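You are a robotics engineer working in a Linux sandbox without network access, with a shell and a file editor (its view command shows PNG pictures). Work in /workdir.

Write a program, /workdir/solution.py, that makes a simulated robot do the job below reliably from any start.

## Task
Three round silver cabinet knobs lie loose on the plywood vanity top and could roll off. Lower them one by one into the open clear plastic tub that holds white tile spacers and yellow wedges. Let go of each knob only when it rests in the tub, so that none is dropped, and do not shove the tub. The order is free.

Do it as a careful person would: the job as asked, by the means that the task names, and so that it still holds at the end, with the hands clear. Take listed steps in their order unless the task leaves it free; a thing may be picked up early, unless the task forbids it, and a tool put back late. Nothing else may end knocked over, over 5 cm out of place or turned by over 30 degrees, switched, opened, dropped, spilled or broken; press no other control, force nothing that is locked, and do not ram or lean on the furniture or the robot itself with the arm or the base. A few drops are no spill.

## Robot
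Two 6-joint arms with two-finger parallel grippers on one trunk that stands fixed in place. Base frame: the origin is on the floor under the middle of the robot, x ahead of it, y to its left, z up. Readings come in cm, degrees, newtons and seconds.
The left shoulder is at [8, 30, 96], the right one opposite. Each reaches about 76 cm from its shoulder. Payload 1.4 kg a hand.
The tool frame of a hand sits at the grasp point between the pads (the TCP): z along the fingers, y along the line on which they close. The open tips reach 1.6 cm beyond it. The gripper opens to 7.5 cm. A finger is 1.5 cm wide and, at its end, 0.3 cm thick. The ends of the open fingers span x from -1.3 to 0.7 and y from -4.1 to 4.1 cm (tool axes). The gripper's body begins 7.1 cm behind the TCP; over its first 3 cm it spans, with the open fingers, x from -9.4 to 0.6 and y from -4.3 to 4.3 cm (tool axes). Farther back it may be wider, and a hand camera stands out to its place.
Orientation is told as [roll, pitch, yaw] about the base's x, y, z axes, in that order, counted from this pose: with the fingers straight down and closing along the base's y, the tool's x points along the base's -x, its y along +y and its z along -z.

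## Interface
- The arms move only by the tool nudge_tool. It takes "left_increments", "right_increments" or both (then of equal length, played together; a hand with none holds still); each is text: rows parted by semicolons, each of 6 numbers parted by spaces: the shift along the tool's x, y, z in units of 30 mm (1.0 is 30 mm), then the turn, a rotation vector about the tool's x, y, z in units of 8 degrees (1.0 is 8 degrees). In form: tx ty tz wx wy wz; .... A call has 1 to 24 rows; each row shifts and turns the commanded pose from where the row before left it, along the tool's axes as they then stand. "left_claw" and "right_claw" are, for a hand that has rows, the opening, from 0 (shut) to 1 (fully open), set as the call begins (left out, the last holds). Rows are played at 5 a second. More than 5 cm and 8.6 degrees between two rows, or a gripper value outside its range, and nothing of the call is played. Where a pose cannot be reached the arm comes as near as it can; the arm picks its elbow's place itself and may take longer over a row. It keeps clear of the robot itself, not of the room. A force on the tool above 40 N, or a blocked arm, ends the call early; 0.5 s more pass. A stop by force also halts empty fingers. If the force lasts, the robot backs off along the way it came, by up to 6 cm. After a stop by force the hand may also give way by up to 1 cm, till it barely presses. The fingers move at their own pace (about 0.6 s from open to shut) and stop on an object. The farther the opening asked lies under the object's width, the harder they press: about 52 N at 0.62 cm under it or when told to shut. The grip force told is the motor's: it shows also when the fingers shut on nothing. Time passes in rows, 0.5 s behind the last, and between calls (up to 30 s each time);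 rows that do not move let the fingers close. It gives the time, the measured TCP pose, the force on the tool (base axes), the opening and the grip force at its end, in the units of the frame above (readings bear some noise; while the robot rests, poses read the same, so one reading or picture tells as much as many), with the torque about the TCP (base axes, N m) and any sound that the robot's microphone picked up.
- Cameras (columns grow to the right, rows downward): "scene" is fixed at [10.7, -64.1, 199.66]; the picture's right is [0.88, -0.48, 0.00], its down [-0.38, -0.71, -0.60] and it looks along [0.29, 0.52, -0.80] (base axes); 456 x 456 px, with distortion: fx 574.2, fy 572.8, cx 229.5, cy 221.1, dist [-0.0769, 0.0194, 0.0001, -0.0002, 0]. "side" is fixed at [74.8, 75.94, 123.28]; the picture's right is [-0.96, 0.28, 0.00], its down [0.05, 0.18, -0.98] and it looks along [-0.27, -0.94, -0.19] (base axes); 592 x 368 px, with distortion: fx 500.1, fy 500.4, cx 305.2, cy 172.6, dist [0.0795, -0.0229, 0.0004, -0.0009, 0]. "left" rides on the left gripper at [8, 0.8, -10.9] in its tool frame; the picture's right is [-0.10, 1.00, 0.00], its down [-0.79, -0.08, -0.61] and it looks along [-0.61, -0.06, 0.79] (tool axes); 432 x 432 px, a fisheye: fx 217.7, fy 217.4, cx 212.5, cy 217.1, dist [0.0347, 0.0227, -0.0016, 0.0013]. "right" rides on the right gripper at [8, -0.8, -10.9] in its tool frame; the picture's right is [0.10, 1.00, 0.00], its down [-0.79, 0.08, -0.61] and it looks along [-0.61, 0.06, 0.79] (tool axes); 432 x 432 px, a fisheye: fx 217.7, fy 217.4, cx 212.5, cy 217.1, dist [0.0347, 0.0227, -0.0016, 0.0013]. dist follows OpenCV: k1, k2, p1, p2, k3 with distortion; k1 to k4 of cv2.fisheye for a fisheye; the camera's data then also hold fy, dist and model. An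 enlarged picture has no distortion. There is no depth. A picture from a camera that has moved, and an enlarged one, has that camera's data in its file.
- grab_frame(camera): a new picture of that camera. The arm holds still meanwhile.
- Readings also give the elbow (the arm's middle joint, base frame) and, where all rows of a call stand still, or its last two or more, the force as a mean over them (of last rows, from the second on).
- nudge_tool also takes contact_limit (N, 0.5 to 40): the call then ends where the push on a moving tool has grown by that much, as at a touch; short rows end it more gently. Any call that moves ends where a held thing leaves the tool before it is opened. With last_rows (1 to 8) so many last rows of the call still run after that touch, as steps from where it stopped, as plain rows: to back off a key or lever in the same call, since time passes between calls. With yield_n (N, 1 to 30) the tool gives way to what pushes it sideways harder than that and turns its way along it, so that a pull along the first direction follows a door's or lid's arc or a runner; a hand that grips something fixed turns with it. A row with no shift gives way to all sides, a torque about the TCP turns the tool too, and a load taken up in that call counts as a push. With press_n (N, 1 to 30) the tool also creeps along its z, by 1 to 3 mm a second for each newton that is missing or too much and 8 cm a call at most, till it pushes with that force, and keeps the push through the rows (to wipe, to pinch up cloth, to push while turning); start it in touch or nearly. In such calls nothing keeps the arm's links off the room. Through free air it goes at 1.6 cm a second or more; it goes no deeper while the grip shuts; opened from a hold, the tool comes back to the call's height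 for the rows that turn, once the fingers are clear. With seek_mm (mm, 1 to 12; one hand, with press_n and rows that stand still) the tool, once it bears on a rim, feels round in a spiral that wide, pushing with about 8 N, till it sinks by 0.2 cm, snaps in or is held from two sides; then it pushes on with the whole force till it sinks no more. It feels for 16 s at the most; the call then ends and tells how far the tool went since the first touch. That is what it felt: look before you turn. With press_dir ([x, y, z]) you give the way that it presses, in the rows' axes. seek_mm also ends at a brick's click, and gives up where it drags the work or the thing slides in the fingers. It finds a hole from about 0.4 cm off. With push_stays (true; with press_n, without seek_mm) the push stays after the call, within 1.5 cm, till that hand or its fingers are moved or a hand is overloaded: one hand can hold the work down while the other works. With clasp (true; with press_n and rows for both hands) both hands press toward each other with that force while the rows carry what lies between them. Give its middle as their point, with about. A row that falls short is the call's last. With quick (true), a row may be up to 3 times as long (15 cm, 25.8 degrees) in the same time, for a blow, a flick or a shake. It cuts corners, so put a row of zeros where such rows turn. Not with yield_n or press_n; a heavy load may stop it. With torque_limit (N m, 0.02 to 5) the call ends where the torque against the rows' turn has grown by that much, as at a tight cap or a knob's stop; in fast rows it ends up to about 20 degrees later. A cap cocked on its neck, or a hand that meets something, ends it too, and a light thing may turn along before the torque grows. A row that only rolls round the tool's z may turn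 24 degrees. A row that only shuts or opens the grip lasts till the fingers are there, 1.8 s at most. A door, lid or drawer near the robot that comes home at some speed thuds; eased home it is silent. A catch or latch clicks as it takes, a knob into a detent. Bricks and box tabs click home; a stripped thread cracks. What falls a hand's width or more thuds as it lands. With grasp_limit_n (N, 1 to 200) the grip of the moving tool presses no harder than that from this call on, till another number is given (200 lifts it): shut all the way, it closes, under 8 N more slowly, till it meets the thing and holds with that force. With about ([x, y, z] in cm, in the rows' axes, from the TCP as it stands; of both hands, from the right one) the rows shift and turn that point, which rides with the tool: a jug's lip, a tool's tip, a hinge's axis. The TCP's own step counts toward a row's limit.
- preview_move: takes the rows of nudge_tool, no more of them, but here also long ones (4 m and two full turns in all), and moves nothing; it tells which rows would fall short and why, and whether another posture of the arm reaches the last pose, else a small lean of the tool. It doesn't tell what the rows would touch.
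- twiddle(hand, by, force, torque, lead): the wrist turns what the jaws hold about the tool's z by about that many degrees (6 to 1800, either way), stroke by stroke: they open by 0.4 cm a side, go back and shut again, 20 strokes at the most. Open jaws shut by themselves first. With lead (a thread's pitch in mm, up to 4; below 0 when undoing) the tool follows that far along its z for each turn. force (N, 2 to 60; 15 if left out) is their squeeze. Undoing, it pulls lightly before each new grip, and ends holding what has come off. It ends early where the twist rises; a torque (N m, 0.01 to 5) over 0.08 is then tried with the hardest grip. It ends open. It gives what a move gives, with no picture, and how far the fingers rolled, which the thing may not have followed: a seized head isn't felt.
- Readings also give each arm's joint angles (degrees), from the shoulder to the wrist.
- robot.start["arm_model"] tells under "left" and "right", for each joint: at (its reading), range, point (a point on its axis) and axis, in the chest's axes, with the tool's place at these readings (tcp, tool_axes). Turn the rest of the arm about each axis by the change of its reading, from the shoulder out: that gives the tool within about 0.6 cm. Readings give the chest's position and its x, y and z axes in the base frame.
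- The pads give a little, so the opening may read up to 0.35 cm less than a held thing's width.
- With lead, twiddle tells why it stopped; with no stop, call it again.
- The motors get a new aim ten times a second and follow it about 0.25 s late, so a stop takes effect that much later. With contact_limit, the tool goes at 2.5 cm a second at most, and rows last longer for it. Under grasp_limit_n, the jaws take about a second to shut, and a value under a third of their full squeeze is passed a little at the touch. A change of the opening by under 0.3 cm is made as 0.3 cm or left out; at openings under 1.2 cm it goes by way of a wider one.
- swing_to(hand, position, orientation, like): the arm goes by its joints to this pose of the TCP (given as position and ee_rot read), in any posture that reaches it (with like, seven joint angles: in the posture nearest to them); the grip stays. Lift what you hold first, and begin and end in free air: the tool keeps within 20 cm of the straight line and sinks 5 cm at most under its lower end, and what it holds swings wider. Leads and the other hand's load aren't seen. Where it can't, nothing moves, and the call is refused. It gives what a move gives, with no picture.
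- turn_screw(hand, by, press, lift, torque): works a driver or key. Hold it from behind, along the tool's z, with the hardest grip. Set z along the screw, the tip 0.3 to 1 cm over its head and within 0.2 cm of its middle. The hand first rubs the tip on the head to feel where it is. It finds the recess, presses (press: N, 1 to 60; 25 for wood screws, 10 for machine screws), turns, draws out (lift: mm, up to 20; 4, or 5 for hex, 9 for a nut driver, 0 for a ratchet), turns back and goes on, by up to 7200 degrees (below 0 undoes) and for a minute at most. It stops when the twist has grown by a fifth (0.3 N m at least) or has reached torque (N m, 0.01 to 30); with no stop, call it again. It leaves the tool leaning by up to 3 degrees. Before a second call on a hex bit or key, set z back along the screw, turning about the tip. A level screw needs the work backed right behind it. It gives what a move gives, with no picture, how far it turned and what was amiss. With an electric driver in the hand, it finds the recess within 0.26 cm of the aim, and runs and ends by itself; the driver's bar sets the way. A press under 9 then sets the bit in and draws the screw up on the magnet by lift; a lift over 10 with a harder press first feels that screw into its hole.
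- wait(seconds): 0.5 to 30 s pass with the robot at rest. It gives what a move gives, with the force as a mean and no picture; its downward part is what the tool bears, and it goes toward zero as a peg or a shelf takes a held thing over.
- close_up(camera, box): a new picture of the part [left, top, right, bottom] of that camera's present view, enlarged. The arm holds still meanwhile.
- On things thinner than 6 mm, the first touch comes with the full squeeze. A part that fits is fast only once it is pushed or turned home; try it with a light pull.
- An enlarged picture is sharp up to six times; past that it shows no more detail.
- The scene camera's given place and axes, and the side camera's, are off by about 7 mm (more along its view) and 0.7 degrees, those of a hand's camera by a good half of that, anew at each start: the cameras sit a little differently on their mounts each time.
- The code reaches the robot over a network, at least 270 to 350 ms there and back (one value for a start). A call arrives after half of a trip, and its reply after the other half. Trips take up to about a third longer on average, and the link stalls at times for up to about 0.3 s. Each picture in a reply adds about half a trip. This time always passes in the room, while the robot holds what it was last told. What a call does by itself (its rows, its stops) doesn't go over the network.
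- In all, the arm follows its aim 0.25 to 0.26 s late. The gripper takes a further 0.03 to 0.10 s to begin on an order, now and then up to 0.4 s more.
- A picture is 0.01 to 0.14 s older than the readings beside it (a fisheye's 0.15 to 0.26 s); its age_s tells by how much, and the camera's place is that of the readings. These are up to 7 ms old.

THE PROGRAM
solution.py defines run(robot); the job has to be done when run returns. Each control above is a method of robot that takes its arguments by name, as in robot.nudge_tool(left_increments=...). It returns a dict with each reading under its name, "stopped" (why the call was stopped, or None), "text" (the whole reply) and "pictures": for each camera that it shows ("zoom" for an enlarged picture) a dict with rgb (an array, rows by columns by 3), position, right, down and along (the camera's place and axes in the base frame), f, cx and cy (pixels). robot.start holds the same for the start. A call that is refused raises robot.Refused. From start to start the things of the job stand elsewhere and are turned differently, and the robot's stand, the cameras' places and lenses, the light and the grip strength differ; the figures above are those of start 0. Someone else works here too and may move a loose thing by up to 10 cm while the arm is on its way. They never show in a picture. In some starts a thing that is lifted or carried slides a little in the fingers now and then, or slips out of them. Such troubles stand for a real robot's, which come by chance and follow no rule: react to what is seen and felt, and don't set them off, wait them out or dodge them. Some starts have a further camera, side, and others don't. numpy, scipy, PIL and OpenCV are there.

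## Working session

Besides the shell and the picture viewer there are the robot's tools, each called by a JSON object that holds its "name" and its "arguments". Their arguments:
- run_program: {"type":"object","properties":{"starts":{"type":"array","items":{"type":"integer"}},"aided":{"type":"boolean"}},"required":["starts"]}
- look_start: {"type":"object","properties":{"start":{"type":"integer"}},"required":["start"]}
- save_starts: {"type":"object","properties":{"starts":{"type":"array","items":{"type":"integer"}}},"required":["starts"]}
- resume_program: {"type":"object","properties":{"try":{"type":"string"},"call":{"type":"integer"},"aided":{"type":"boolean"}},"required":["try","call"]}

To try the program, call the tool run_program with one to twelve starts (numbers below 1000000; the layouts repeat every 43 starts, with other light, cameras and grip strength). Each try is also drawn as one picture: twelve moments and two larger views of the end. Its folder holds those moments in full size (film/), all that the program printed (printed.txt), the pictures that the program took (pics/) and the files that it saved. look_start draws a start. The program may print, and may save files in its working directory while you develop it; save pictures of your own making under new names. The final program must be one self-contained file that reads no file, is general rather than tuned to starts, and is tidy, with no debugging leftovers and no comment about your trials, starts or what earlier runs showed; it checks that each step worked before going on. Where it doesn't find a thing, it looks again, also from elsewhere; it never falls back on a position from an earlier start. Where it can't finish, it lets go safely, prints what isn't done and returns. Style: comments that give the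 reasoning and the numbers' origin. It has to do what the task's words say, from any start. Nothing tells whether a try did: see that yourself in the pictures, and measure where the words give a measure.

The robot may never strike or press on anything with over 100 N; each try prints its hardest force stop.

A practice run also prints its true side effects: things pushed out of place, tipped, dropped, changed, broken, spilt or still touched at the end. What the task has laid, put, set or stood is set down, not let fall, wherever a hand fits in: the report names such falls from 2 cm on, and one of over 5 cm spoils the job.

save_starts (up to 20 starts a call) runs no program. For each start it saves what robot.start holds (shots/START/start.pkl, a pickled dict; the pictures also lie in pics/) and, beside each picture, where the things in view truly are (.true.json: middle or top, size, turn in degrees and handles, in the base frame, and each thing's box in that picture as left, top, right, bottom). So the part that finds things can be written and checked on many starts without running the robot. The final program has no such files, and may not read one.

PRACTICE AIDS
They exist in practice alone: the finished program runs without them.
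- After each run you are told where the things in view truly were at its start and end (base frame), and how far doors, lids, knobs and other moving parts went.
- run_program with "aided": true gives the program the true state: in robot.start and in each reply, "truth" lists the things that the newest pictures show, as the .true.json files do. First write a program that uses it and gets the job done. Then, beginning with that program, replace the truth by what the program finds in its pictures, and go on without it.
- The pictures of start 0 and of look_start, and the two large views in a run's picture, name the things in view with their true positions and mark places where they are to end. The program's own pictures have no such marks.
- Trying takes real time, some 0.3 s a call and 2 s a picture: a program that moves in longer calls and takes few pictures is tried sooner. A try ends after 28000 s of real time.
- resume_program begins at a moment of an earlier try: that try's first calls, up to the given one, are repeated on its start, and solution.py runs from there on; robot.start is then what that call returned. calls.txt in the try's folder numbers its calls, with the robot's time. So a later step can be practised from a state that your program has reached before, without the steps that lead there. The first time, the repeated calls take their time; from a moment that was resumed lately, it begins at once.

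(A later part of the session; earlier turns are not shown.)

```bash
cd /workdir && sed -n 420,860p solution.py
```

```text
    def outline(self, eye):
        lines = [  # from, to and the number of points, counted from the tip's inner corner
            ((-1.12, 0, 0), (-2.5, 0, -1.55), 10),
            ((0.16, 0.57, -2), (0, 0.3, 0), 10),
            ((0, 0.23, 0), (0, 0.12, 0), 6),
        ]
        points, tangents = [], []
        for side in (1, -1):
            for start, end, count in lines:
                start, end = ((np.array(p) + [0, WIDEST / 2, 0]) * [1, side, 1] for p in (start, end))
                points.append(start + np.outer((np.arange(count) + 0.5) / count, end - start))
                tangents.append(np.tile(side * unit(end - start), (count, 1)))
        return np.vstack(points), np.vstack(tangents)


def wedge_poses():
    return [Pose([x, y, SPACER_TOP], turned("Z", turn)) for x, y, turn in WEDGES]


def wedge_thickness(x):
    return np.interp(x, [-WEDGE_HALF[0], WEDGE_HALF[0]], WEDGE_ENDS)


def fill_height(points):
    """The height of the tub's contents under the points, all in the tub's frame."""
    height = np.full(points.shape[:-1], SPACER_TOP)
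    for wedge in wedge_poses():
        local = wedge.local(points)
        height += np.all(np.abs(local[..., :2]) < WEDGE_HALF, axis=-1) * wedge_thickness(local[..., 0])
    return height


class TubShape(Shape):
    """The clear tub hardly shows, so it is found by the silhouette of the yellow wedges in it."""

    middle = np.array([0.0, 0.0, SPACER_TOP + 0.7])
    weak = 0.06

    def __init__(self, view, knobs):
        super().__init__(view)
        self.knobs = knobs  # in the tub's frame; they hide some of the outline

    def feature(self):
        # With the scale ending below the wedges' palest parts, gloss and the tub's wall shift no edge.
        return self.view.yellow(-0.1, 0.4)

    @staticmethod
    def stencil(xy):
        block = rounded_rectangle(xy, np.array([4.5, 5.75]), 0)
        stripes = np.abs((xy[..., 1] + 1.2) % 2.4 - 1.2) < WEDGE_HALF[1]
        return (block < 0) & stripes, ((block > 0.4) & (block < 2.2)) | ((block < 0) & ~stripes)

    @staticmethod
    def covered(eye, points):
        """Whether the rays from the eye through the points meet a wedge."""
        slope = (WEDGE_ENDS[1] - WEDGE_ENDS[0]) / (2 * WEDGE_HALF[0])
        faces = np.array([(1, 0, 0), (-1, 0, 0), (0, 1, 0), (0, -1, 0), (0, 0, -1), (-slope, 0, 1)])
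        levels = np.r_[np.repeat(WEDGE_HALF, 2), 0, np.mean(WEDGE_ENDS)]
        hit = np.zeros(len(points), bool)
        for wedge in wedge_poses():
            closing = (points - eye) @ wedge.axes @ faces.T + 1e-12
            crossing = (levels - faces @ wedge.local(eye)) / closing
            hit |= np.where(closing < 0, crossing, 0).max(axis=1) < np.where(closing > 0, crossing, np.inf).min(axis=1)
        return hit

    def outline(self, eye):
        top = np.array([(-1, -1), (1, -1), (1, 1), (-1, 1)]) * WEDGE_HALF
        corners = np.r_[np.c_[top, np.zeros(4)], np.c_[top, wedge_thickness(top[:, 0])]]
        pairs = [pair for k in range(4) for pair in ((k, (k + 1) % 4), (4 + k, 4 + (k + 1) % 4), (k, 4 + k))]
        points, tangents = [], []
        for wedge in wedge_poses():
            for start, end in wedge.place(corners)[np.array(pairs)]:
                # The short ends alone fix the place along the wedges, so they get more points per cm.
                count = min(14, int(np.linalg.norm(end - start) / 0.3))
                points.append(start + np.outer((np.arange(count) + 0.5) / max(count, 1), end - start))
                tangents.append(np.tile(unit(end - start), (count, 1)))
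        points, tangents = np.vstack(points), np.vstack(tangents)
        aside = unit(np.cross(points - eye, tangents))
        left, right = (self.covered(eye, points + s * 0.03 * aside) for s in (1, -1))
        # Gaps under 0.2 cm wide blur away.
        outward = np.where(right, 1, -1)[:, None]
        keep = (left ^ right) & ~self.covered(eye, points + 0.2 * outward * aside)
        for knob in self.knobs:
            keep &= np.linalg.norm(np.cross(knob.place(KNOB_MIDDLE) - eye, unit(points - eye)), axis=1) > KNOB_RADIUS
        return points[keep], (outward * tangents)[keep]


def stands(thing):
    return thing.axes[2, 2] > 0.5


def resting(seen):
    """The nearest pose in which a thing rests on the vanity: upright, or a knob that has toppled."""
    if stands(seen):
        return Pose.standing(*seen.at[:2], bearing(seen.axes[:, 0]))
    slant = min(KNOB_SLANTS[1:], key=lambda slant: abs(math.cos(math.radians(slant)) - seen.axes[2, 2]))
    return toppled(seen, bearing(seen.axes[:, 2]), slant)


def toppled(knob, heading, slant):
    """The knob turned about its middle, and set on the vanity."""
    axes = turned("ZY", heading, slant)
    knob = Pose(knob.place(KNOB_MIDDLE) - axes @ KNOB_MIDDLE, axes)
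    return knob.moved(UP * (TOP - lowest_point(knob)))


def lowest_point(knobs):
    """The height of the lowest point of knobs in any attitude."""
    upright = knobs.axes[..., 2, 2, None]
    rings = KNOB_PROFILE[:, 1] * upright - KNOB_PROFILE[:, 0] * np.sqrt(np.maximum(1 - upright**2, 0))
    return knobs.at[..., 2] + rings.min(axis=-1)


def on_vanity(view, seen, middle):
    """A far thing's range is better told by the vanity's height than by its size in the picture."""
    ray = seen.place(middle) - view.pose.at
    return resting(seen.moved(ray * (resting(seen).place(middle) - seen.place(middle))[2] / ray[2]))


def match_knob(view, guesses, reach, ranges=(1.0,)):
    """The knob within reach of one of the guesses in a close-up, and the quality of the match."""
    shape = KnobShape(view)

    def refined(start):
        knob, _ = shape.fit(start, (0.3, 0.2, 0.12, 0.08, 0.08), shift=1, tilt=6, turn=0.01)
        return knob, shape.score(knob)

    # The search is coarse in range, so a guess that is already good may end better without it.
    best = max(map(refined, shape.search(guesses, reach, ranges)[:4] + guesses[:1]), key=by_score)
    return max(best, refined(best[0]), key=by_score)


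def attitudes(knob):
    """A knob at the same place on the vanity, in all the ways that it can rest."""
    on_face, on_side, on_stem = KNOB_SLANTS
    ways = [(0, on_face), (0, on_stem)] + [(heading, on_side) for heading in range(0, 360, 10)]
    return [toppled(knob, *way) for way in ways]


def match_tub(view, guesses, knobs, tilt):
    """The tub, with these knobs in it, near one of the guesses; and the quality of the match."""
    shape = TubShape(view, knobs)
    fits = [shape.fit(pose, (1.2, 0.8, 0.5, 0.3, 0.2, 0.15), shift=2, tilt=tilt, turn=10) for pose in guesses]
    fits.append(shape.fit(guesses[0], (0.4, 0.3, 0.2, 0.15), shift=2, tilt=tilt, turn=10))
    return max(fits, key=by_score)


def guess_tub(view, known):
    """The tub roughly, by its block of wedges, in each quarter turn that is near the one known."""
    plan, _ = view.from_above(view.yellow(), TOP + TubShape.middle[2])
    tub, score = best_match(plan, TubShape.stencil)
    if score < 0.2:  # the wedges score 0.3 to 0.75, the yellow cloth up to 0.13
        return []
    turns = [tub @ Pose(np.zeros(3), turned("Z", turn)) for turn in (0, 90, 180, 270)]
    return [tub for tub in turns if known is None or tub.angle_to(known) <= 91]


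def tub_stayed(view, tub):
    """Whether wedges show within the tub's rim and none outside it, however they are shifted or hidden."""
    plan, _ = view.from_above(view.yellow(), TOP + TubShape.middle[2])
    beyond = rounded_rectangle((GRID - tub.at[:2]) @ tub.axes[:2, :2], TUB_HALF, TUB_CORNER)
    area = (plan > 0.6) * CELL**2
    # They cover 85 square cm, and a move by 2.5 cm puts about 4 of them beyond the rim.
    return area[beyond < 0].sum() > 3 and area[(beyond > 0) & (beyond < 10)].sum() < 1.5


def find_box(view):
    """The screw box, by the green frame of its lid."""

    def stencil(xy):
        d = rounded_rectangle(xy, BOX_HALF, 0)
        return (d < 0) & (d > -0.9), ((d > 1) & (d < 2.5)) | ((d < -1.8) & (d > -3))

    plan, _ = view.from_above(view.green(), TOP + BOX_HEIGHT)
    return best_match(plan, stencil)


def knob_candidates(view):
    """Places where a knob-sized blob differs from the wood around it, likeliest first."""

    def stencil(xy):
        r = np.linalg.norm(xy, axis=-1)
        return r < 1.4, (r > 2.3) & (r < 3.3)

    plan, seen = view.from_above(np.dstack(view.tints()), TOP + KNOB_MIDDLE[2])
    redness, warmth, light = np.moveaxis(plan, -1, 0)
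    wood = np.float32((redness > 0.2) & (warmth > 0.15) & (warmth < 0.7) & (light > 4.3))
    nearby = cv2.GaussianBlur(wood, (0, 0), 3 / CELL)
    ground = cv2.GaussianBlur(plan * wood[..., None], (0, 0), 3 / CELL) / (nearby[..., None] + 1e-6)
    # The metal is about 0.2 less tinted than the wood, or darker.
    odd = np.clip(np.linalg.norm(np.maximum(ground - plan, 0) / np.float32([0.2, 0.2, 0.8]), axis=-1), 0, 1)
    # Its highlights tell a knob from the corner of a big, evenly dark or white thing.
    window = (int(2 / CELL),) * 2
    sparkle = np.sqrt(np.maximum(cv2.blur(light**2, window) - cv2.blur(light, window) ** 2, 0))
    score = contrast(odd, stencil) * np.clip(sparkle / 0.35, 0.3, 1) * (nearby > 0.2) * seen
    peaks = (score == maximum_filter(score, int(3 / CELL))) & (score > 0.2)
    return [Pose.standing(x, y) for x, y in GRID[peaks][np.argsort(-score[peaks])]]


# ---------------------------------------------------------------------------------------- arms

SOFT_GRIP = 14  # N; if the pads miss the rim, a hard squeeze would shoot the knob away
FIRM_GRIP = 38  # N; the pads' corners alone hold the rim, so a jolt must not move it
SCENE_DOUBT = 3.5  # the scene camera's 7 mm and 0.7 degrees, some 130 cm away, plus the arm's own error
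ARM_DOUBT = 1.5  # how far the arm's error changes from one posture to another
JOINT_MARGIN = 4  # degrees kept from the joints' stops
REACH_MARGIN = 0.5  # kept from full stretch, for the corrections that are still to come


class Setback(Exception):
    """A step did not work out; the job goes on from a fresh look."""


class Linkage:
    """An arm's joints in closed form: a turret, three hinges in one plane, a sideways swing and a roll."""

    JOINTS = [0, 1, 3, 4, 5, 6]  # the third of the seven that are told never moves

    def __init__(self, model, chest):
        axis, point = np.array(model["axis"]), np.array(model["point"]) + chest
        hand = Pose(chest + model["tcp"], np.transpose(model["tool_axes"])) @ Pose(TIP, SQUARE)
        wrist = point[6] + axis[6] * ((point[5] - point[6]) @ axis[6])
        ahead = np.cross(axis[1], UP)
        self.base = point[0]
        self.shoulder = (point[1] - self.base) @ ahead, point[1][2]
        self.lengths = np.linalg.norm(np.diff([point[1], point[3], point[4], wrist], axis=0), axis=1)
        self.wrist = hand.local(wrist)
        self.limits = np.array(model["range"])[self.JOINTS].T + [[JOINT_MARGIN], [-JOINT_MARGIN]]
        swing_sign = -(axis[5] @ ahead) * (hand.axes[:, 0] @ ahead)
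        self.signs = np.sign([axis[0] @ UP, 1, 1, 1, swing_sign, axis[6] @ hand.axes[:, 2]])
        self.zero = np.zeros(6)
        self.zero = np.array(model["at"])[self.JOINTS] - self.solve(Pose.stack([hand]))[0][0]

    def solve(self, hands):
        """For each pose: the joint angles, the reach to spare, and points along the forearm and wrist."""
        wrist = hands.place(self.wrist)
        x, y, z = np.moveaxis(hands.axes, -1, 0)
        ahead = unit((wrist - self.base) * [1, 1, 0])
        across = np.cross(UP, ahead)

        def along(pitch):
            return ahead * np.sin(pitch)[:, None] + UP * np.cos(pitch)[:, None]

        upper, fore, last = self.lengths
        pitch = np.arctan2(dot(z, ahead), z[:, 2]) % (2 * np.pi)
        link = along(pitch)
        hinge = wrist - last * link
        out, up = dot(hinge - self.base, ahead) - self.shoulder[0], hinge[:, 2] - self.shoulder[1]
        span = np.hypot(out, up)
        bend = np.arccos(np.clip((span**2 - upper**2 - fore**2) / (2 * upper * fore), -1, 1))
        lift = np.arctan2(out, up) - np.arctan2(fore * np.sin(bend), upper + fore * np.cos(bend))
        swing_axis = np.cross(across, link)
        swing = np.arcsin(np.clip(dot(z, across), -1, 1))
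        roll = np.arctan2(-dot(y, swing_axis), dot(x, swing_axis))
        angles = np.c_[np.arctan2(ahead[:, 1], ahead[:, 0]), lift, bend, pitch - lift - bend, swing, roll]
        points = [hinge - back * along(lift + bend) for back in (0, 4, 8, 12, 16)]
        points += [wrist - 4 * link, wrist - 6 * swing_axis, wrist - 6 * swing_axis - 3 * link]
        return np.degrees(angles) * self.signs + self.zero, upper + fore - span, np.stack(points, axis=1)

    def raised(self, hands, lift):
        """The poses lifted by the shoulder alone. Near full stretch a truly upright path would swing
        three joints by degrees for each centimetre, and their unequal lags make the hand jump."""
        ahead = unit((hands.place(self.wrist) - self.base) * [1, 1, 0])
        pivot = (self.base + self.shoulder[0] * ahead) * [1, 1, 0] + self.shoulder[1] * UP
        out, up = dot(hands.at - pivot, ahead), hands.at[..., 2] - self.shoulder[1]
        angle = np.arcsin(np.clip((up + lift) / np.hypot(out, up), -1, 1)) - np.arctan2(up, out)
        return Pose(pivot, spun(np.cross(ahead, UP) * angle[..., None])) @ hands.moved(-pivot)

    def within_stretch(self, hands):
        """The poses, leaning by up to 4 degrees more where the arm would else be too short."""
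        axes = hands.axes.copy()
        for _ in range(8):
            short = self.solve(Pose(hands.at, axes))[1] < 0.15
            axes[short] = axes[short] @ turned("Y", -0.5)
        return Pose(hands.at, axes)


def hand_balls(opening, held=None):
    """The hand and its load as rows of x, y, z and radius, from the robot's description and pictures."""
    z = np.linspace(0, -8.7, 13)
    near = np.interp(-z, [0, 2.9, 6.1, 8.7], [0, 0.25, 0.9, -0.1])
    far = np.interp(-z, [0, 4.1, 6.6], [-1.12, -4.9, -9.7])
    inner = np.full_like(z, opening / 2)
    outer = inner + np.interp(-z, [0, 2, 6.6], [0.3, 0.57, 2.2])
    edges = ((near, inner), (near, outer), (far, outer))
    fingers = [np.c_[x, side * y, z, 0 * z] for side in (1, -1) for x, y in edges]
    corners = list(itertools.product([-0.1], [-4.3, 0, 4.3], [-8.7, -9.7, -10.7, -11.7], [0]))
    body = list(itertools.product([-8.7, -5.2, -1.7], [-2.9, 0, 2.9], [-10.2], [1.6]))
    motor = [(-5.1, 0, z, 3) for z in (-12.6, -15.1, -17.6)]
    camera = [(x, 0, -13.7, 0.8) for x in (-0.7, 0.8, 2.3, 3.8, 5.3)] + [(7.7, y, -12.9, 1.6) for y in (-0.8, 0.8)]
    load = [] if held is None else [[*held.place(KNOB_MIDDLE), KNOB_RADIUS]]
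    return np.vstack(fingers + [corners, body, motor, camera] + load)


class Camera:
    """One of the robot's cameras, as it stands."""

    def __init__(self, robot, name):
        self.robot, self.name = robot, name
        self.lens = robot.start["pictures"][name]

    def take(self, shot):
        return View(shot())

    def whole_view(self):
        return View(self.lens)

    def look(self):
        return self.take(lambda: self.robot.grab_frame(camera=self.name)["pictures"][self.name])

    def close_up(self, point, radius):
        """An enlarged picture of what lies within the radius of the point."""
        view = self.whole_view()
        half = min(radius * view.scale(point), view.size.min() / 2 - 1)
        middle = np.clip(view.project(point), half, view.size - half)
        box = [int(edge) for edge in (*(middle - half), *(middle + half))]
        return self.take(lambda: self.robot.close_up(camera=self.name, box=box)["pictures"]["zoom"])


class Arm(Camera):
    """An arm with its hand camera. Its poses are the motors' readings, corrected by what it has seen."""

    def __init__(self, robot, name):
        super().__init__(robot, name)
        self.linkage = Linkage(robot.start["arm_model"][name], np.array(robot.start["chest position"]))
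        self.offset, self.twist, self.doubt = np.zeros(3), SQUARE, SCENE_DOUBT
        self.read(robot.start)
        self.command = self.reading
        self.told_mount = self.mount = self.reading.inverse() @ View(self.lens).pose
        self.held = None  # the pose in the hand of the knob that it grips
        # At the gate the hand is drawn back from the vanity; at home it is out of the scene camera's way too.
        self.gate, self.home = self.outstretched(15, 23, 6.5, 5), self.outstretched(60, 24, 6.5, 5)

    def outstretched(self, outwards, length, height, tilt):
        heading = outwards * np.sign(self.linkage.base[1])
        x, y, _ = self.linkage.base + turned("Z", heading) @ [length, 0, 0]
        return Pose([x, y, TOP + height], aimed(heading, tilt))

    def read(self, reply):
        axes = Rotation.from_euler("xyz", reply[f"{self.name}_ee_rot"], degrees=True).as_matrix() @ DOWN
        self.reading = Pose(reply[f"{self.name}_position"] + axes @ TIP, axes)
        self.width = reply[f"{self.name}_gripper_width"]

    @property
    def hand(self):
        return Pose(self.reading.at + self.offset, self.reading.axes @ self.twist)

    @property
    def lead(self):
        """How far the command runs ahead of the soft joints."""
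        return self.command.at - self.reading.at

    def as_read(self, hands):
        return Pose(hands.at - self.offset, hands.axes @ self.twist.T)

    def reaches(self, hands, margin=REACH_MARGIN):
        angles, spare, _ = self.linkage.solve(self.as_read(hands))
        low, high = self.linkage.limits
        off_own_arm = np.linalg.norm((hands.at - self.linkage.base)[:, :2], axis=1) > 19
        return off_own_arm & (spare > margin) & np.all((angles > low) & (angles < high), axis=1)

    def balls(self, hands, shape):
        """Middles and radii of balls that cover the hand, given as its shape, and the forearm."""
        links = self.linkage.solve(self.as_read(hands))[2] + self.offset
        return np.hstack([hands.place(shape[:, :3]), links]), np.r_[shape[:, 3], [4.0] * links.shape[1]]

    def play(self, rows, **options):
        text = "; ".join(" ".join(f"{value:.5f}" for value in row) for row in rows)
        try:
            reply = self.robot.nudge_tool(**{f"{self.name}_increments": text}, **options)
        except self.robot.Refused as refusal:
            self.command = self.reading
            raise Setback(f"a move of the {self.name} arm was refused: {refusal}") from refusal
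        self.read(reply)
        cut_short = reply["stopped"] or ("out of reach" in reply["text"] and "out of reach")
        if cut_short:
            self.command = self.reading
        # A knob is 1.6 cm wide at the least, and the pads give 0.35.
        if self.held is not None and (self.width < 0.9 or "left the tool" in str(cut_short)):
            self.held = None
            raise Setback("a knob slipped out of the fingers")
        if cut_short:
            raise Setback(f"the {self.name} arm stopped: {cut_short}")

    def drive(self, command, step):
        """Lead the command along a line, by a step and 4 degrees a row at most.

        Near full stretch a step swings the elbow so far that the joints' unequal lags would take the
        hand off the line, so there the rows are shorter: 2 degrees of the elbow count as a centimetre."""
        fine = self.linkage.within_stretch(self.command.line_to(command, step / 8, 4 / 8))
        bends = np.abs(np.diff(self.linkage.solve(fine)[0][:, 2]))
        progress = np.r_[0, np.cumsum(np.maximum(bends / (2 * step), 1 / 8))]
        line = fine[np.unique(np.searchsorted(progress, np.linspace(0, progress[-1], math.ceil(progress[-1]) + 1)))]
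        tcp = Pose.stack([self.command, *line[1:]]) @ Pose(-TIP, SQUARE)
        back = np.swapaxes(tcp.axes[:-1], 1, 2)
        shifts = (back @ np.diff(tcp.at, axis=0)[..., None])[..., 0]
        turns = Rotation.from_matrix(back @ tcp.axes[1:]).as_rotvec(degrees=True)
        self.command = line[-1]
        for rows in np.array_split(np.c_[shifts / 3, turns / 8], math.ceil(len(turns) / 24)):
            self.play(rows)

    def move(self, hand, step=1.0):
        """The command keeps its lead: upwards against the sag, and on short ways against friction too."""
        short = np.linalg.norm((hand.at - self.hand.at)[:2]) < 3
        command = self.as_read(hand).moved(short * self.lead * [1, 1, 0])
        self.drive(self.linkage.raised(command, max(self.lead[2], 0)), step)

    def shift(self, change):
        self.drive(self.linkage.raised(self.command.moved(change * [1, 1, 0]), change[2]), 0.5)

    def settle(self, point, tolerance):
        """The soft joints stop short of the command, so lead it on until the hand is at the point."""
        for _ in range(5):
            error = point - self.hand.at
            # More than 2.5 cm of lead is no longer friction and sag: something is in the way.
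            if np.linalg.norm(error) < tolerance or np.linalg.norm(self.lead + 0.8 * error) > 2.5:
                break
            self.shift(0.8 * error)

    def open(self, width):
        self.held = None
        self.play(np.zeros((2, 6)), **{f"{self.name}_claw": min(width / WIDEST, 1.0)})

    def shut(self, force):
        self.play(np.zeros((3, 6)), grasp_limit_n=force, **{f"{self.name}_claw": 0.0})

    def take(self, shot):
        """A picture is up to 0.26 s older than its camera's place, so it counts only once the arm rests."""
        for _ in range(4):
            picture, before = shot(), self.reading
            self.reading = View(picture).pose @ self.told_mount.inverse()
            if np.linalg.norm(self.reading.at - before.at) < 0.15:
                break
        return View(picture, self.hand @ self.mount)

    def whole_view(self):
        return View(self.lens, self.hand @ self.mount)

    def find_fingers(self):
        """Measure the camera's place against the open fingertips; it is told up to 2 cm wrong."""
```

```bash
cd /workdir && sed -n 860,1260p solution.py
```

```text
        """Measure the camera's place against the open fingertips; it is told up to 2 cm wrong."""
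        shape = FingerShape(self.close_up(self.hand.place(FingerShape.middle), 5.5))
        fingers = shape.search([self.hand], 1.4, np.arange(0.88, 1.13, 0.02))[0]
        fingers, quality = shape.fit(fingers, (0.15, 0.1, 0.08), shift=1, tilt=0.01, turn=0.01)
        if quality < 0.4:  # 0.6 with all edges in sight, 0.15 by chance
            return False
        self.mount = fingers.inverse() @ shape.view.pose
        return True

    def learn(self, seen, expected=None):
        """Correct the hand's pose by a thing that rests on the vanity, and give the thing's own pose.

        The thing's height tells the hand's. If it stands, its slant tells the hand's slant. If it is
        expected at a place, the difference is put down to the hand, as far as that is in doubt; but
        a much greater one means that the thing has been moved."""
        if stands(seen):
            upright = spun(0.8 * np.cross(seen.axes[:, 2], UP))  # a part of it is the fit's own noise
            seen = seen.turned_about(self.hand.at, upright)
            self.twist = self.reading.axes.T @ upright @ self.hand.axes
        thing = resting(seen)
        change = UP * (thing.at - seen.at)
        if expected is not None:
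            aside = (expected.place(KNOB_MIDDLE) - thing.place(KNOB_MIDDLE)) * [1, 1, 0]
            if np.linalg.norm(aside) < self.doubt + 1:
                aside = limited(aside, self.doubt)
                thing, change, self.doubt = thing.moved(aside), change + aside, 0.0
        self.offset = self.offset + change
        return thing


# ---------------------------------------------------------------------------------------- planning

PICK_OPENING = 4.6  # 0.7 cm to spare on either side of a knob's head
PICK_HOVER = 6.0  # from this high the hand camera sees a knob well, and the fingers clear it by 3.5 cm
PICK_TILT = 40  # about what it takes to reach into the tub, so that the knob lands nearly level
RELEASE_OPENING = 3.8  # no wider, to keep off the tub's walls and the other knobs
RIM_HOVER = 3.0  # a knob crosses the tub's rim so high: the stretched arm sags by up to 1.4 cm
DIP = 3.0  # while it is drawn back, the joints' friction and lag let a hand sink so far below its line
KNOB_SPACING = 3.7  # between knobs in the tub: a head's width and a finger
BERTH = 2.7  # so far from the tub's lip and the box a knob can be lifted with a centimetre to spare
ROOMY = 2.5  # more clearance than this is worth nothing more
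TIGHT = 0.1  # and less than this is no way to go
STROKE = 3.0  # a pushed knob stays on the pad for so long

Plan = namedtuple("Plan", "hand hover score")
Push = namedtuple("Push", "axes way strokes score")


class Room:
    """What the hands have to keep clear of. The cloth and the mask are too low and far back to matter."""

    def __init__(self):
        self.tub = self.box = None
        self.loose = []  # knobs on the vanity
        self.stowed = []  # knobs in the tub, in its frame

    def inside_tub(self, points):
        """How far the points lie within the rim, seen from above."""
        if self.tub is None:
            return np.full(np.shape(points)[:-1], -np.inf)
        return -rounded_rectangle(self.tub.local(points)[..., :2], TUB_HALF, TUB_CORNER)

    def off_tub(self, points):
        return -self.inside_tub(points) - TUB_LIP

    def off_box(self, points):
        return rounded_rectangle(self.box.local(points)[..., :2], BOX_HALF, 0.5)

    def berth(self, point):
        """The shift that takes a point beside the tub or the box to where a hand can go straight up."""
        if self.tub is None or self.inside_tub(point) > 0:
            return np.zeros(3)
        return way_out(self.off_tub, point, BERTH) + way_out(self.off_box, point, BERTH)

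    def around(self, knob):
        """The room as it is taken to be when that knob is fetched.

        A knob that touches a wall leaves the fingers next to no room, and the errors of measurement
        would often leave none. So walls count as at least half a centimetre off the knob."""
        room, middle = copy.copy(self), knob.place(KNOB_WAIST)
        room.loose = [other for other in self.loose if other is not knob]
        wanted = KNOB_WIDTH / 2 + 0.5
        overhang = TUB_LIP - TUB_WALL + TUB_DRAFT * (TUB_HEIGHT - 1)
        room.tub = self.tub.moved(-way_out(self.off_tub, middle, wanted - overhang))
        room.box = self.box.moved(-way_out(self.off_box, middle, wanted))
        return room

    def clearance(self, arm, hands, shape):
        """For each pose, the smallest gap between the arm and anything else."""
        points, radii = arm.balls(hands, shape)
        height = points[..., 2] - TOP
        inside = self.inside_tub(points) - TUB_DRAFT * np.maximum(TUB_HEIGHT - height, 0)
        thickness = np.interp(TUB_HEIGHT - height - radii, [1, 2.5], [TUB_LIP, TUB_WALL])
        # Down among the spacers the tub is solid.
        off_wall = np.maximum(np.where(height < SPACER_TOP / 2, -np.inf, inside), -inside - thickness)
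        gaps = np.where(radii > 0, height, np.inf)  # the fingers are meant to come down to the top
        for aside, top in ((off_wall, TUB_HEIGHT), (self.off_box(points), BOX_HEIGHT)):
            gaps = np.minimum(gaps, np.hypot(np.maximum(aside, 0), np.maximum(height - top, 0)))
        # Brushing a knob does less harm than touching the tub or the box, so 1.2 cm less will do.
        for knob in self.loose + [self.tub @ knob for knob in self.stowed]:
            gaps = np.minimum(gaps, np.linalg.norm(points - knob.place(KNOB_MIDDLE), axis=-1) - KNOB_RADIUS + 1.2)
        return np.min(gaps - radii, axis=1)


def rate_descents(arm, room, hands, lift, shape, aside=0.0):
    """For each pose a hover above it, and the worth of the clearance on the way down; -inf if there is none."""
    hovers = arm.linkage.raised(hands, lift).moved(aside)
    usable = arm.reaches(hands) & arm.reaches(hovers)
    gaps = np.where(usable, ROOMY, -np.inf)
    for share in (0, 0.3, 0.65, 1):
        usable &= gaps > TIGHT
        if usable.any():
            on_the_way = hands[usable].towards(hovers[usable], share)
            gaps[usable] = np.minimum(gaps[usable], room.clearance(arm, on_the_way, shape))
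    # The hand's place is known to about 0.4 cm, so the first 0.7 cm of clearance count double.
    return hovers, np.where(gaps > TIGHT, np.minimum(gaps, 2 * gaps - 0.7), -np.inf)


def endwise(knob, axes=SQUARE):
    """Whether hands with these axes close more along the knob's axis than across it."""
    return np.abs(axes[..., 1] @ knob.axes[:, 2]) > 0.66


def grip_point(knob, axes=SQUARE):
    """Where the pads take a knob: across its rim, or by its two flat ends. Anywhere else it tapers, and slips."""
    return np.where(endwise(knob, axes)[..., None], knob.place(KNOB_WAIST), knob.place(KNOB_RIM))


def grip_pose(knob, axes):
    """The hand with the knob between its pads. The tips go down to the vanity, or 1 cm under the grip.

    Seen from the side a finger ends in a square corner; the knob goes to the middle of its width."""
    point = grip_point(knob, axes)
    depth = np.minimum(point[..., 2:] - TOP, 1.0)
    fingers = axes[..., 2]
    ahead = np.clip(depth / np.tan(2 * np.arccos(-fingers[..., 2:])), -0.3, 0.3)
    return Pose(point - depth * UP - ahead * unit(fingers * [1, 1, 0]), axes)


def plan_pick(arm, room, knob, axes=None):
    """The best way for the arm to come down on a knob; with these axes, if any are given."""
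    straight = bearing(knob.at - arm.linkage.base)
    turn, tilt = combinations(np.arange(-90, 91, 7.5), np.arange(10, 56, 2.5))
    costs = 0.005 * np.abs(turn) + 0.015 * np.abs(tilt - PICK_TILT) if axes is None else 0
    hands = grip_pose(knob, aimed(straight + turn, tilt) if axes is None else axes[None])
    aside = room.berth(knob.place(KNOB_WAIST))
    hovers, gaps = rate_descents(arm, room.around(knob), hands, PICK_HOVER, hand_balls(PICK_OPENING), aside)
    # Closing askew on a lying knob would spin it away.
    across = np.abs(hands.axes[:, :, 1] @ knob.axes[:, 2])
    along = np.abs(np.cross(hands.axes[:, :, 1], UP) @ knob.axes[:, 2])
    scores = gaps - costs - 6 * np.minimum(across, along) ** 2
    best = scores.argmax()
    return Plan(hands[best], hovers[best], scores[best])


def plan_lookout(arm, room, hover, backs):
    """A pose at one of these distances behind the hover, where the doubt in the hand's place can do no harm."""
    back, lift, turn = combinations(backs, [0, 3, 6], [0, -40, 40])
    away = turned("Z", turn) @ unit(hover.axes[:, 2] * [-1, -1, 0])
    poses = Pose(hover.at + back[:, None] * away + np.outer(lift, UP), np.tile(hover.axes, (len(back), 1, 1)))
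    gaps = room.clearance(arm, poses, hand_balls(arm.width, arm.held))
    enough = np.minimum(gaps, max(arm.doubt, ARM_DOUBT) + 0.7)
    return poses[np.argmax(np.where(arm.reaches(poses), enough, -np.inf))]


def plan_push(arm, taker, room, knob):
    """How the arm can slide a knob along the vanity, with the flat of a finger, to where the taker gets it."""
    side = np.sign(taker.linkage.base[1] - arm.linkage.base[1])
    rest = room.around(knob)
    # The front edge is not seen, but the box stands back from it, so its middle marks safe ground.
    nearest = min(knob.at[0] - 1, room.box.at[0] - 2)
    best = Push(None, None, 0, -np.inf)
    for heading in range(-45, 46, 15):
        way = side * turned("Z", heading)[:, 1]
        axes = aimed(heading, np.arange(15, 51, 5))
        gaps = np.full(len(axes), ROOMY)
        for strokes in range(7):
            pushed = knob.moved(strokes * STROKE * way)
            _, here = rate_descents(arm, rest, grip_pose(pushed, axes), PICK_HOVER, hand_balls(PICK_OPENING + 1))
            gaps = np.minimum(gaps, here)
            if pushed.at[0] < nearest or gaps.max() < best.score or np.isinf(gaps.max()):
                break
            # The knob may stop a centimetre short.
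            score = min(gaps.max(), plan_pick(taker, rest, pushed.moved(-way)).score) - 0.1 * strokes
            if strokes and score > best.score:
                best = Push(axes[gaps.argmax()], way, strokes, score)
    return best


def support_height(spots):
    """How high a knob first touches at spots in the tub's frame: on the highest point under its head."""
    under = turned("Z", np.arange(0, 360, 30)) @ [KNOB_WIDTH / 2, 0, 0]
    return fill_height(spots[..., None, :] + under).max(axis=-1)


def unsteadiness(spots):
    """How much a knob would upset the loose wedges, as a cost in cm of clearance.

    Neighbours slope opposite ways, so the steps between them grow towards the ends. A knob stands
    flat on a thick end, if it keeps off the edge. Over a thin end it pries the neighbours apart."""
    wedges = Pose.stack(wedge_poses())
    nearest = wedges[np.abs(spots[:, 1:2] - wedges.at[:, 1]).argmin(axis=1)]
    along, across, _ = np.einsum("ni,nij->jn", spots - nearest.at, nearest.axes)
    return 0.35 * along**2 * ((along < 0) | (np.abs(across) > 0.5))


# Spots on the wedges where a knob may be set down, in the tub's frame.
SPOTS = np.stack(combinations(np.arange(-3.75, 3.8, 0.75), np.arange(-4.8, 4.9, 0.8), [0.0]), axis=-1)
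SPOTS[:, 2] = support_height(SPOTS)


def plan_drops(arm, room, held, spots):
    """For each of the spots, the best way to set down a knob that is held so."""
    turn, tilt = combinations(np.arange(-50, 51, 10), np.arange(25, 68, 1.5))
    axes = aimed(bearing(room.tub.at - arm.linkage.base) + turn, tilt)
    knobs = Pose(np.zeros((len(axes), 3)), axes) @ held
    undersides = np.c_[knobs.place(KNOB_MIDDLE)[:, :2], lowest_point(knobs)]
    places = room.tub.place(spots)[:, None] - undersides
    hands = Pose(places.reshape(-1, 3), np.tile(axes, (len(spots), 1, 1)))
    lift = np.repeat(TUB_HEIGHT + RIM_HOVER - spots[:, 2], len(axes))
    hovers, gaps = rate_descents(arm, room, hands, lift, hand_balls(RELEASE_OPENING, held))
    # A knob that lands on an edge sinks flat when it is let go: the less of that, the better.
    slant = np.abs(np.degrees(np.arccos(np.clip(knobs.axes[:, 2, 2, None], -1, 1))) - KNOB_SLANTS).min(axis=1)
    # The last 1.5 cm of the arm's reach are the least steady.
    gaps -= 0.2 * np.clip(1.5 - arm.linkage.solve(arm.as_read(hands))[1], 0, 1)
    scores = gaps.reshape(len(spots), -1) - 0.003 * np.abs(turn) - 0.015 * slant - unsteadiness(spots)[:, None]
    for knob in room.stowed:
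        scores -= crowding(spots, knob.place(KNOB_MIDDLE))[:, None]
    best = np.arange(len(spots)) * len(axes) + scores.argmax(axis=1)
    return Plan(hands[best], hovers[best], scores.max(axis=1))


def crowding(one, other):
    return 1.5 * np.maximum(KNOB_SPACING - np.linalg.norm((one - other)[..., :2], axis=-1), 0)


def allot(ratings):
    """One of the SPOTS for each knob, given how each rates them, such that the worst off does best."""
    choices = combinations(*[np.argsort(-rating)[:60] for rating in ratings])
    scores = np.array([np.maximum(rating[spots], -9) for rating, spots in zip(ratings, choices)])
    worth = scores.min(axis=0) + 0.3 * scores.mean(axis=0)
    for one, other in itertools.combinations(choices, 2):
        worth -= crowding(SPOTS[one], SPOTS[other])
    return [spots[worth.argmax()] for spots in choices]


def plan_route(arm, room, goal):
    """Straight legs from the hand to the goal, by way of the gate or of poses above and behind the two."""
    start, shape = arm.hand, hand_balls(arm.width, arm.held)
    ends = Pose.stack([start, goal])
    lift, back, side, end = combinations([0, 2, 5, 9, 15], [0, 5, 10, 16, 22], [-6, 0, 6], [0, 1])
    outward = unit((ends.at - arm.linkage.base) * [1, 1, 0])[end]
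    lift = lift + ends.at[:, 2].max() - ends.at[end, 2]
    shifts = np.outer(lift, UP) - back[:, None] * outward + side[:, None] * np.cross(UP, outward)
    behind = Pose.stack([arm.gate, *ends[end].moved(shifts)])
    # Lifting by the shoulder alone takes no more reach than the end itself, however little that has to spare.
    lift, end = combinations([3, 6, 9, 12, 16, 22], [0, 1])
    above = arm.linkage.raised(ends[end], lift)
    vias = Pose.stack([*behind[arm.reaches(behind)], *above[arm.reaches(above, -1)]])
    usable = room.clearance(arm, vias, shape) > 1
    if arm.held is not None:  # a knob is not carried out over the floor
        usable &= vias.at[:, 0] > ends.at[:, 0].min() - 1
    nodes = Pose.stack([start, goal, *vias[usable]])
    wanted = 1.5 + max(arm.doubt, ARM_DOUBT)
    least = min(0.3, room.clearance(arm, ends, shape).min() - 0.1)
    spare = min(0.0, arm.linkage.solve(arm.as_read(ends))[1].min()) - 0.2

    def surcharge(one, other):
        leg = nodes[one].line_to(nodes[other], 1.0, 4)
        gaps = room.clearance(arm, leg, shape)
        if gaps.min() < least or not arm.reaches(leg, spare)[1:].all():
            return np.inf
        stretch = np.linalg.norm((leg.at - arm.linkage.base)[:, :2], axis=1)
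        sunk = leg.moved(-np.outer(np.clip(stretch[0] - stretch, 0, DIP), UP))
        return 2 * np.sum(np.maximum(wanted - np.minimum(gaps, room.clearance(arm, sunk, shape)), 0) ** 2)

    # Legs are costed by length and turn first, and for clearance only once the best route uses them.
    costs = 3 + np.linalg.norm(nodes.at[:, None] - nodes.at, axis=-1) + 0.1 * nodes[:, None].angle_to(nodes)
    checked = set()
    while True:
        totals, following = dijkstra(costs, indices=1, return_predecessors=True)
        if not np.isfinite(totals[0]):
            raise Setback(f"the {arm.name} arm has no clear way")
        route = [0]
        while route[-1] != 1:
            route.append(following[route[-1]])
        fresh = set(zip(route, route[1:])) - checked
        if not fresh:
            return nodes[route[1:]]
        for one, other in fresh:
            costs[other, one] += surcharge(one, other)
        checked |= fresh


# ---------------------------------------------------------------------------------------- the job

KNOB_MATCH = 0.3  # a knob scores 0.4 to 0.65, the edges of other things up to 0.25
TUB_MATCH = 0.3  # 0.5 to 0.75 with all wedges in place; under 0.25 the fit may be a centimetre off
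CREEP = 0.16  # three times the hand's scatter fore and aft; a touch of under 1 N slides it so far ahead
STALL = 1.6  # friction alone holds the hand up to 1 cm above its command
ROUNDS = 18  # three knobs, a push for each, and room for setbacks


def apart(one, other):
    return np.linalg.norm((one.place(KNOB_MIDDLE) - other.place(KNOB_MIDDLE))[:2])


def count_near(knob, others, distance):
    return sum(apart(knob, other) < distance for other in others)


def on_pads(knob, slack=0.0):
    """Whether a knob, given in the hand's frame, lies where the pads take it, or within the slack of that.

    A standing knob's rim is only 0.4 cm up, where the pads' corners are 0.5 cm wide."""
    x, y, z = grip_point(knob)
    return x < slack - 0.13 and z < slack + 0.03 and x > z - 1.0 and abs(y) < 0.45


def right_width(knob, width):
    """Closed on that knob, the fingers read up to 0.35 cm too little; on its taper, still less."""
    return (KNOB_PROFILE[-1, 1] if endwise(knob) else KNOB_WIDTH) - 0.45 < width < KNOB_WIDTH + 0.25


class Job:
    def __init__(self, robot):
        self.scene = Camera(robot, "scene")
        self.arms = [Arm(robot, name) for name in ("left", "right")]
        self.room = Room()
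        self.hidden = []  # the loose knobs that only a hand camera has seen
        self.visits = []  # the knobs that an arm has gone for, where they stood then
        self.misses = []  # those of them that it did not find there
        self.origin = None  # a pose above where the knob in hand was taken from

    @property
    def missing(self):
        return max(KNOB_COUNT - len(self.room.stowed) - len(self.room.loose), 0)

    def run(self):
        for _ in range(ROUNDS):
            try:
                if self.room.box is None:
                    self.park()
                self.survey()
                arm, knob, push = self.choose()
                if arm is None:
                    break
                self.visits.append(copy.copy(knob))
                if push:
                    self.push(arm, knob, push)
                else:
                    self.pick(arm, knob)
                    self.stow(arm)
            except Setback as setback:
                print(f"Setback: {setback}.")
            finally:
                for arm in self.arms:
                    self.withdraw(arm)
        self.report()

    def report(self):
        print(f"{len(self.room.stowed)} of {KNOB_COUNT} knobs were set down in the tub.")
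        for knob in self.room.loose:
            print(f"Not done: a knob is still on the vanity, at x {knob.at[0]:.0f}, y {knob.at[1]:.0f}.")
        if self.room.tub is None:
            print("Not done: the tub was not found.")
        elif self.missing:
            print("Not done: a knob is neither set down nor on the vanity. If it slipped, it may lie in the tub.")

    # Moving

    def park(self):
        for arm in self.arms:
            measured = arm.find_fingers()
            # The hands start just in front of the vanity's edge and below it, so they rise first.
            for via in (arm.hand.moved(UP * (arm.gate.at - arm.hand.at)), arm.gate, arm.home):
                arm.move(via, step=3)
            if not measured:
                arm.find_fingers()

    def travel(self, arm, goal):
        for via in plan_route(arm, self.room, goal):
            arm.doubt = max(arm.doubt, min(ARM_DOUBT, arm.doubt + 0.1 * np.linalg.norm(via.at - arm.hand.at)))
            arm.move(via, step=3 if arm.held is None else 2)
            arm.settle(via.at, 0.8)

    def rise(self, arm, height):
        """Up, and away from a wall next to them, until the fingers and their load are so high over the vanity."""
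        bottom = arm.hand.at[2] if arm.held is None else min(arm.hand.at[2], lowest_point(arm.hand @ arm.held))
        if bottom < TOP + height - 0.5:
            goal = arm.linkage.raised(arm.hand, TOP + height - bottom).moved(self.room.berth(arm.hand.at))
            arm.move(goal)
            arm.settle(goal.at, 0.8)

    def get_clear(self, arm):
        in_tub = self.room.inside_tub(arm.hand.at) > -2.5 and arm.hand.at[2] > TOP + 1
        self.rise(arm, TUB_HEIGHT + RIM_HOVER if in_tub else PICK_HOVER)

    def go_back(self, arm):
        """Carry the held knob to above where it came from."""
        if np.linalg.norm((arm.hand.at - self.origin.at)[:2]) > 3:
```

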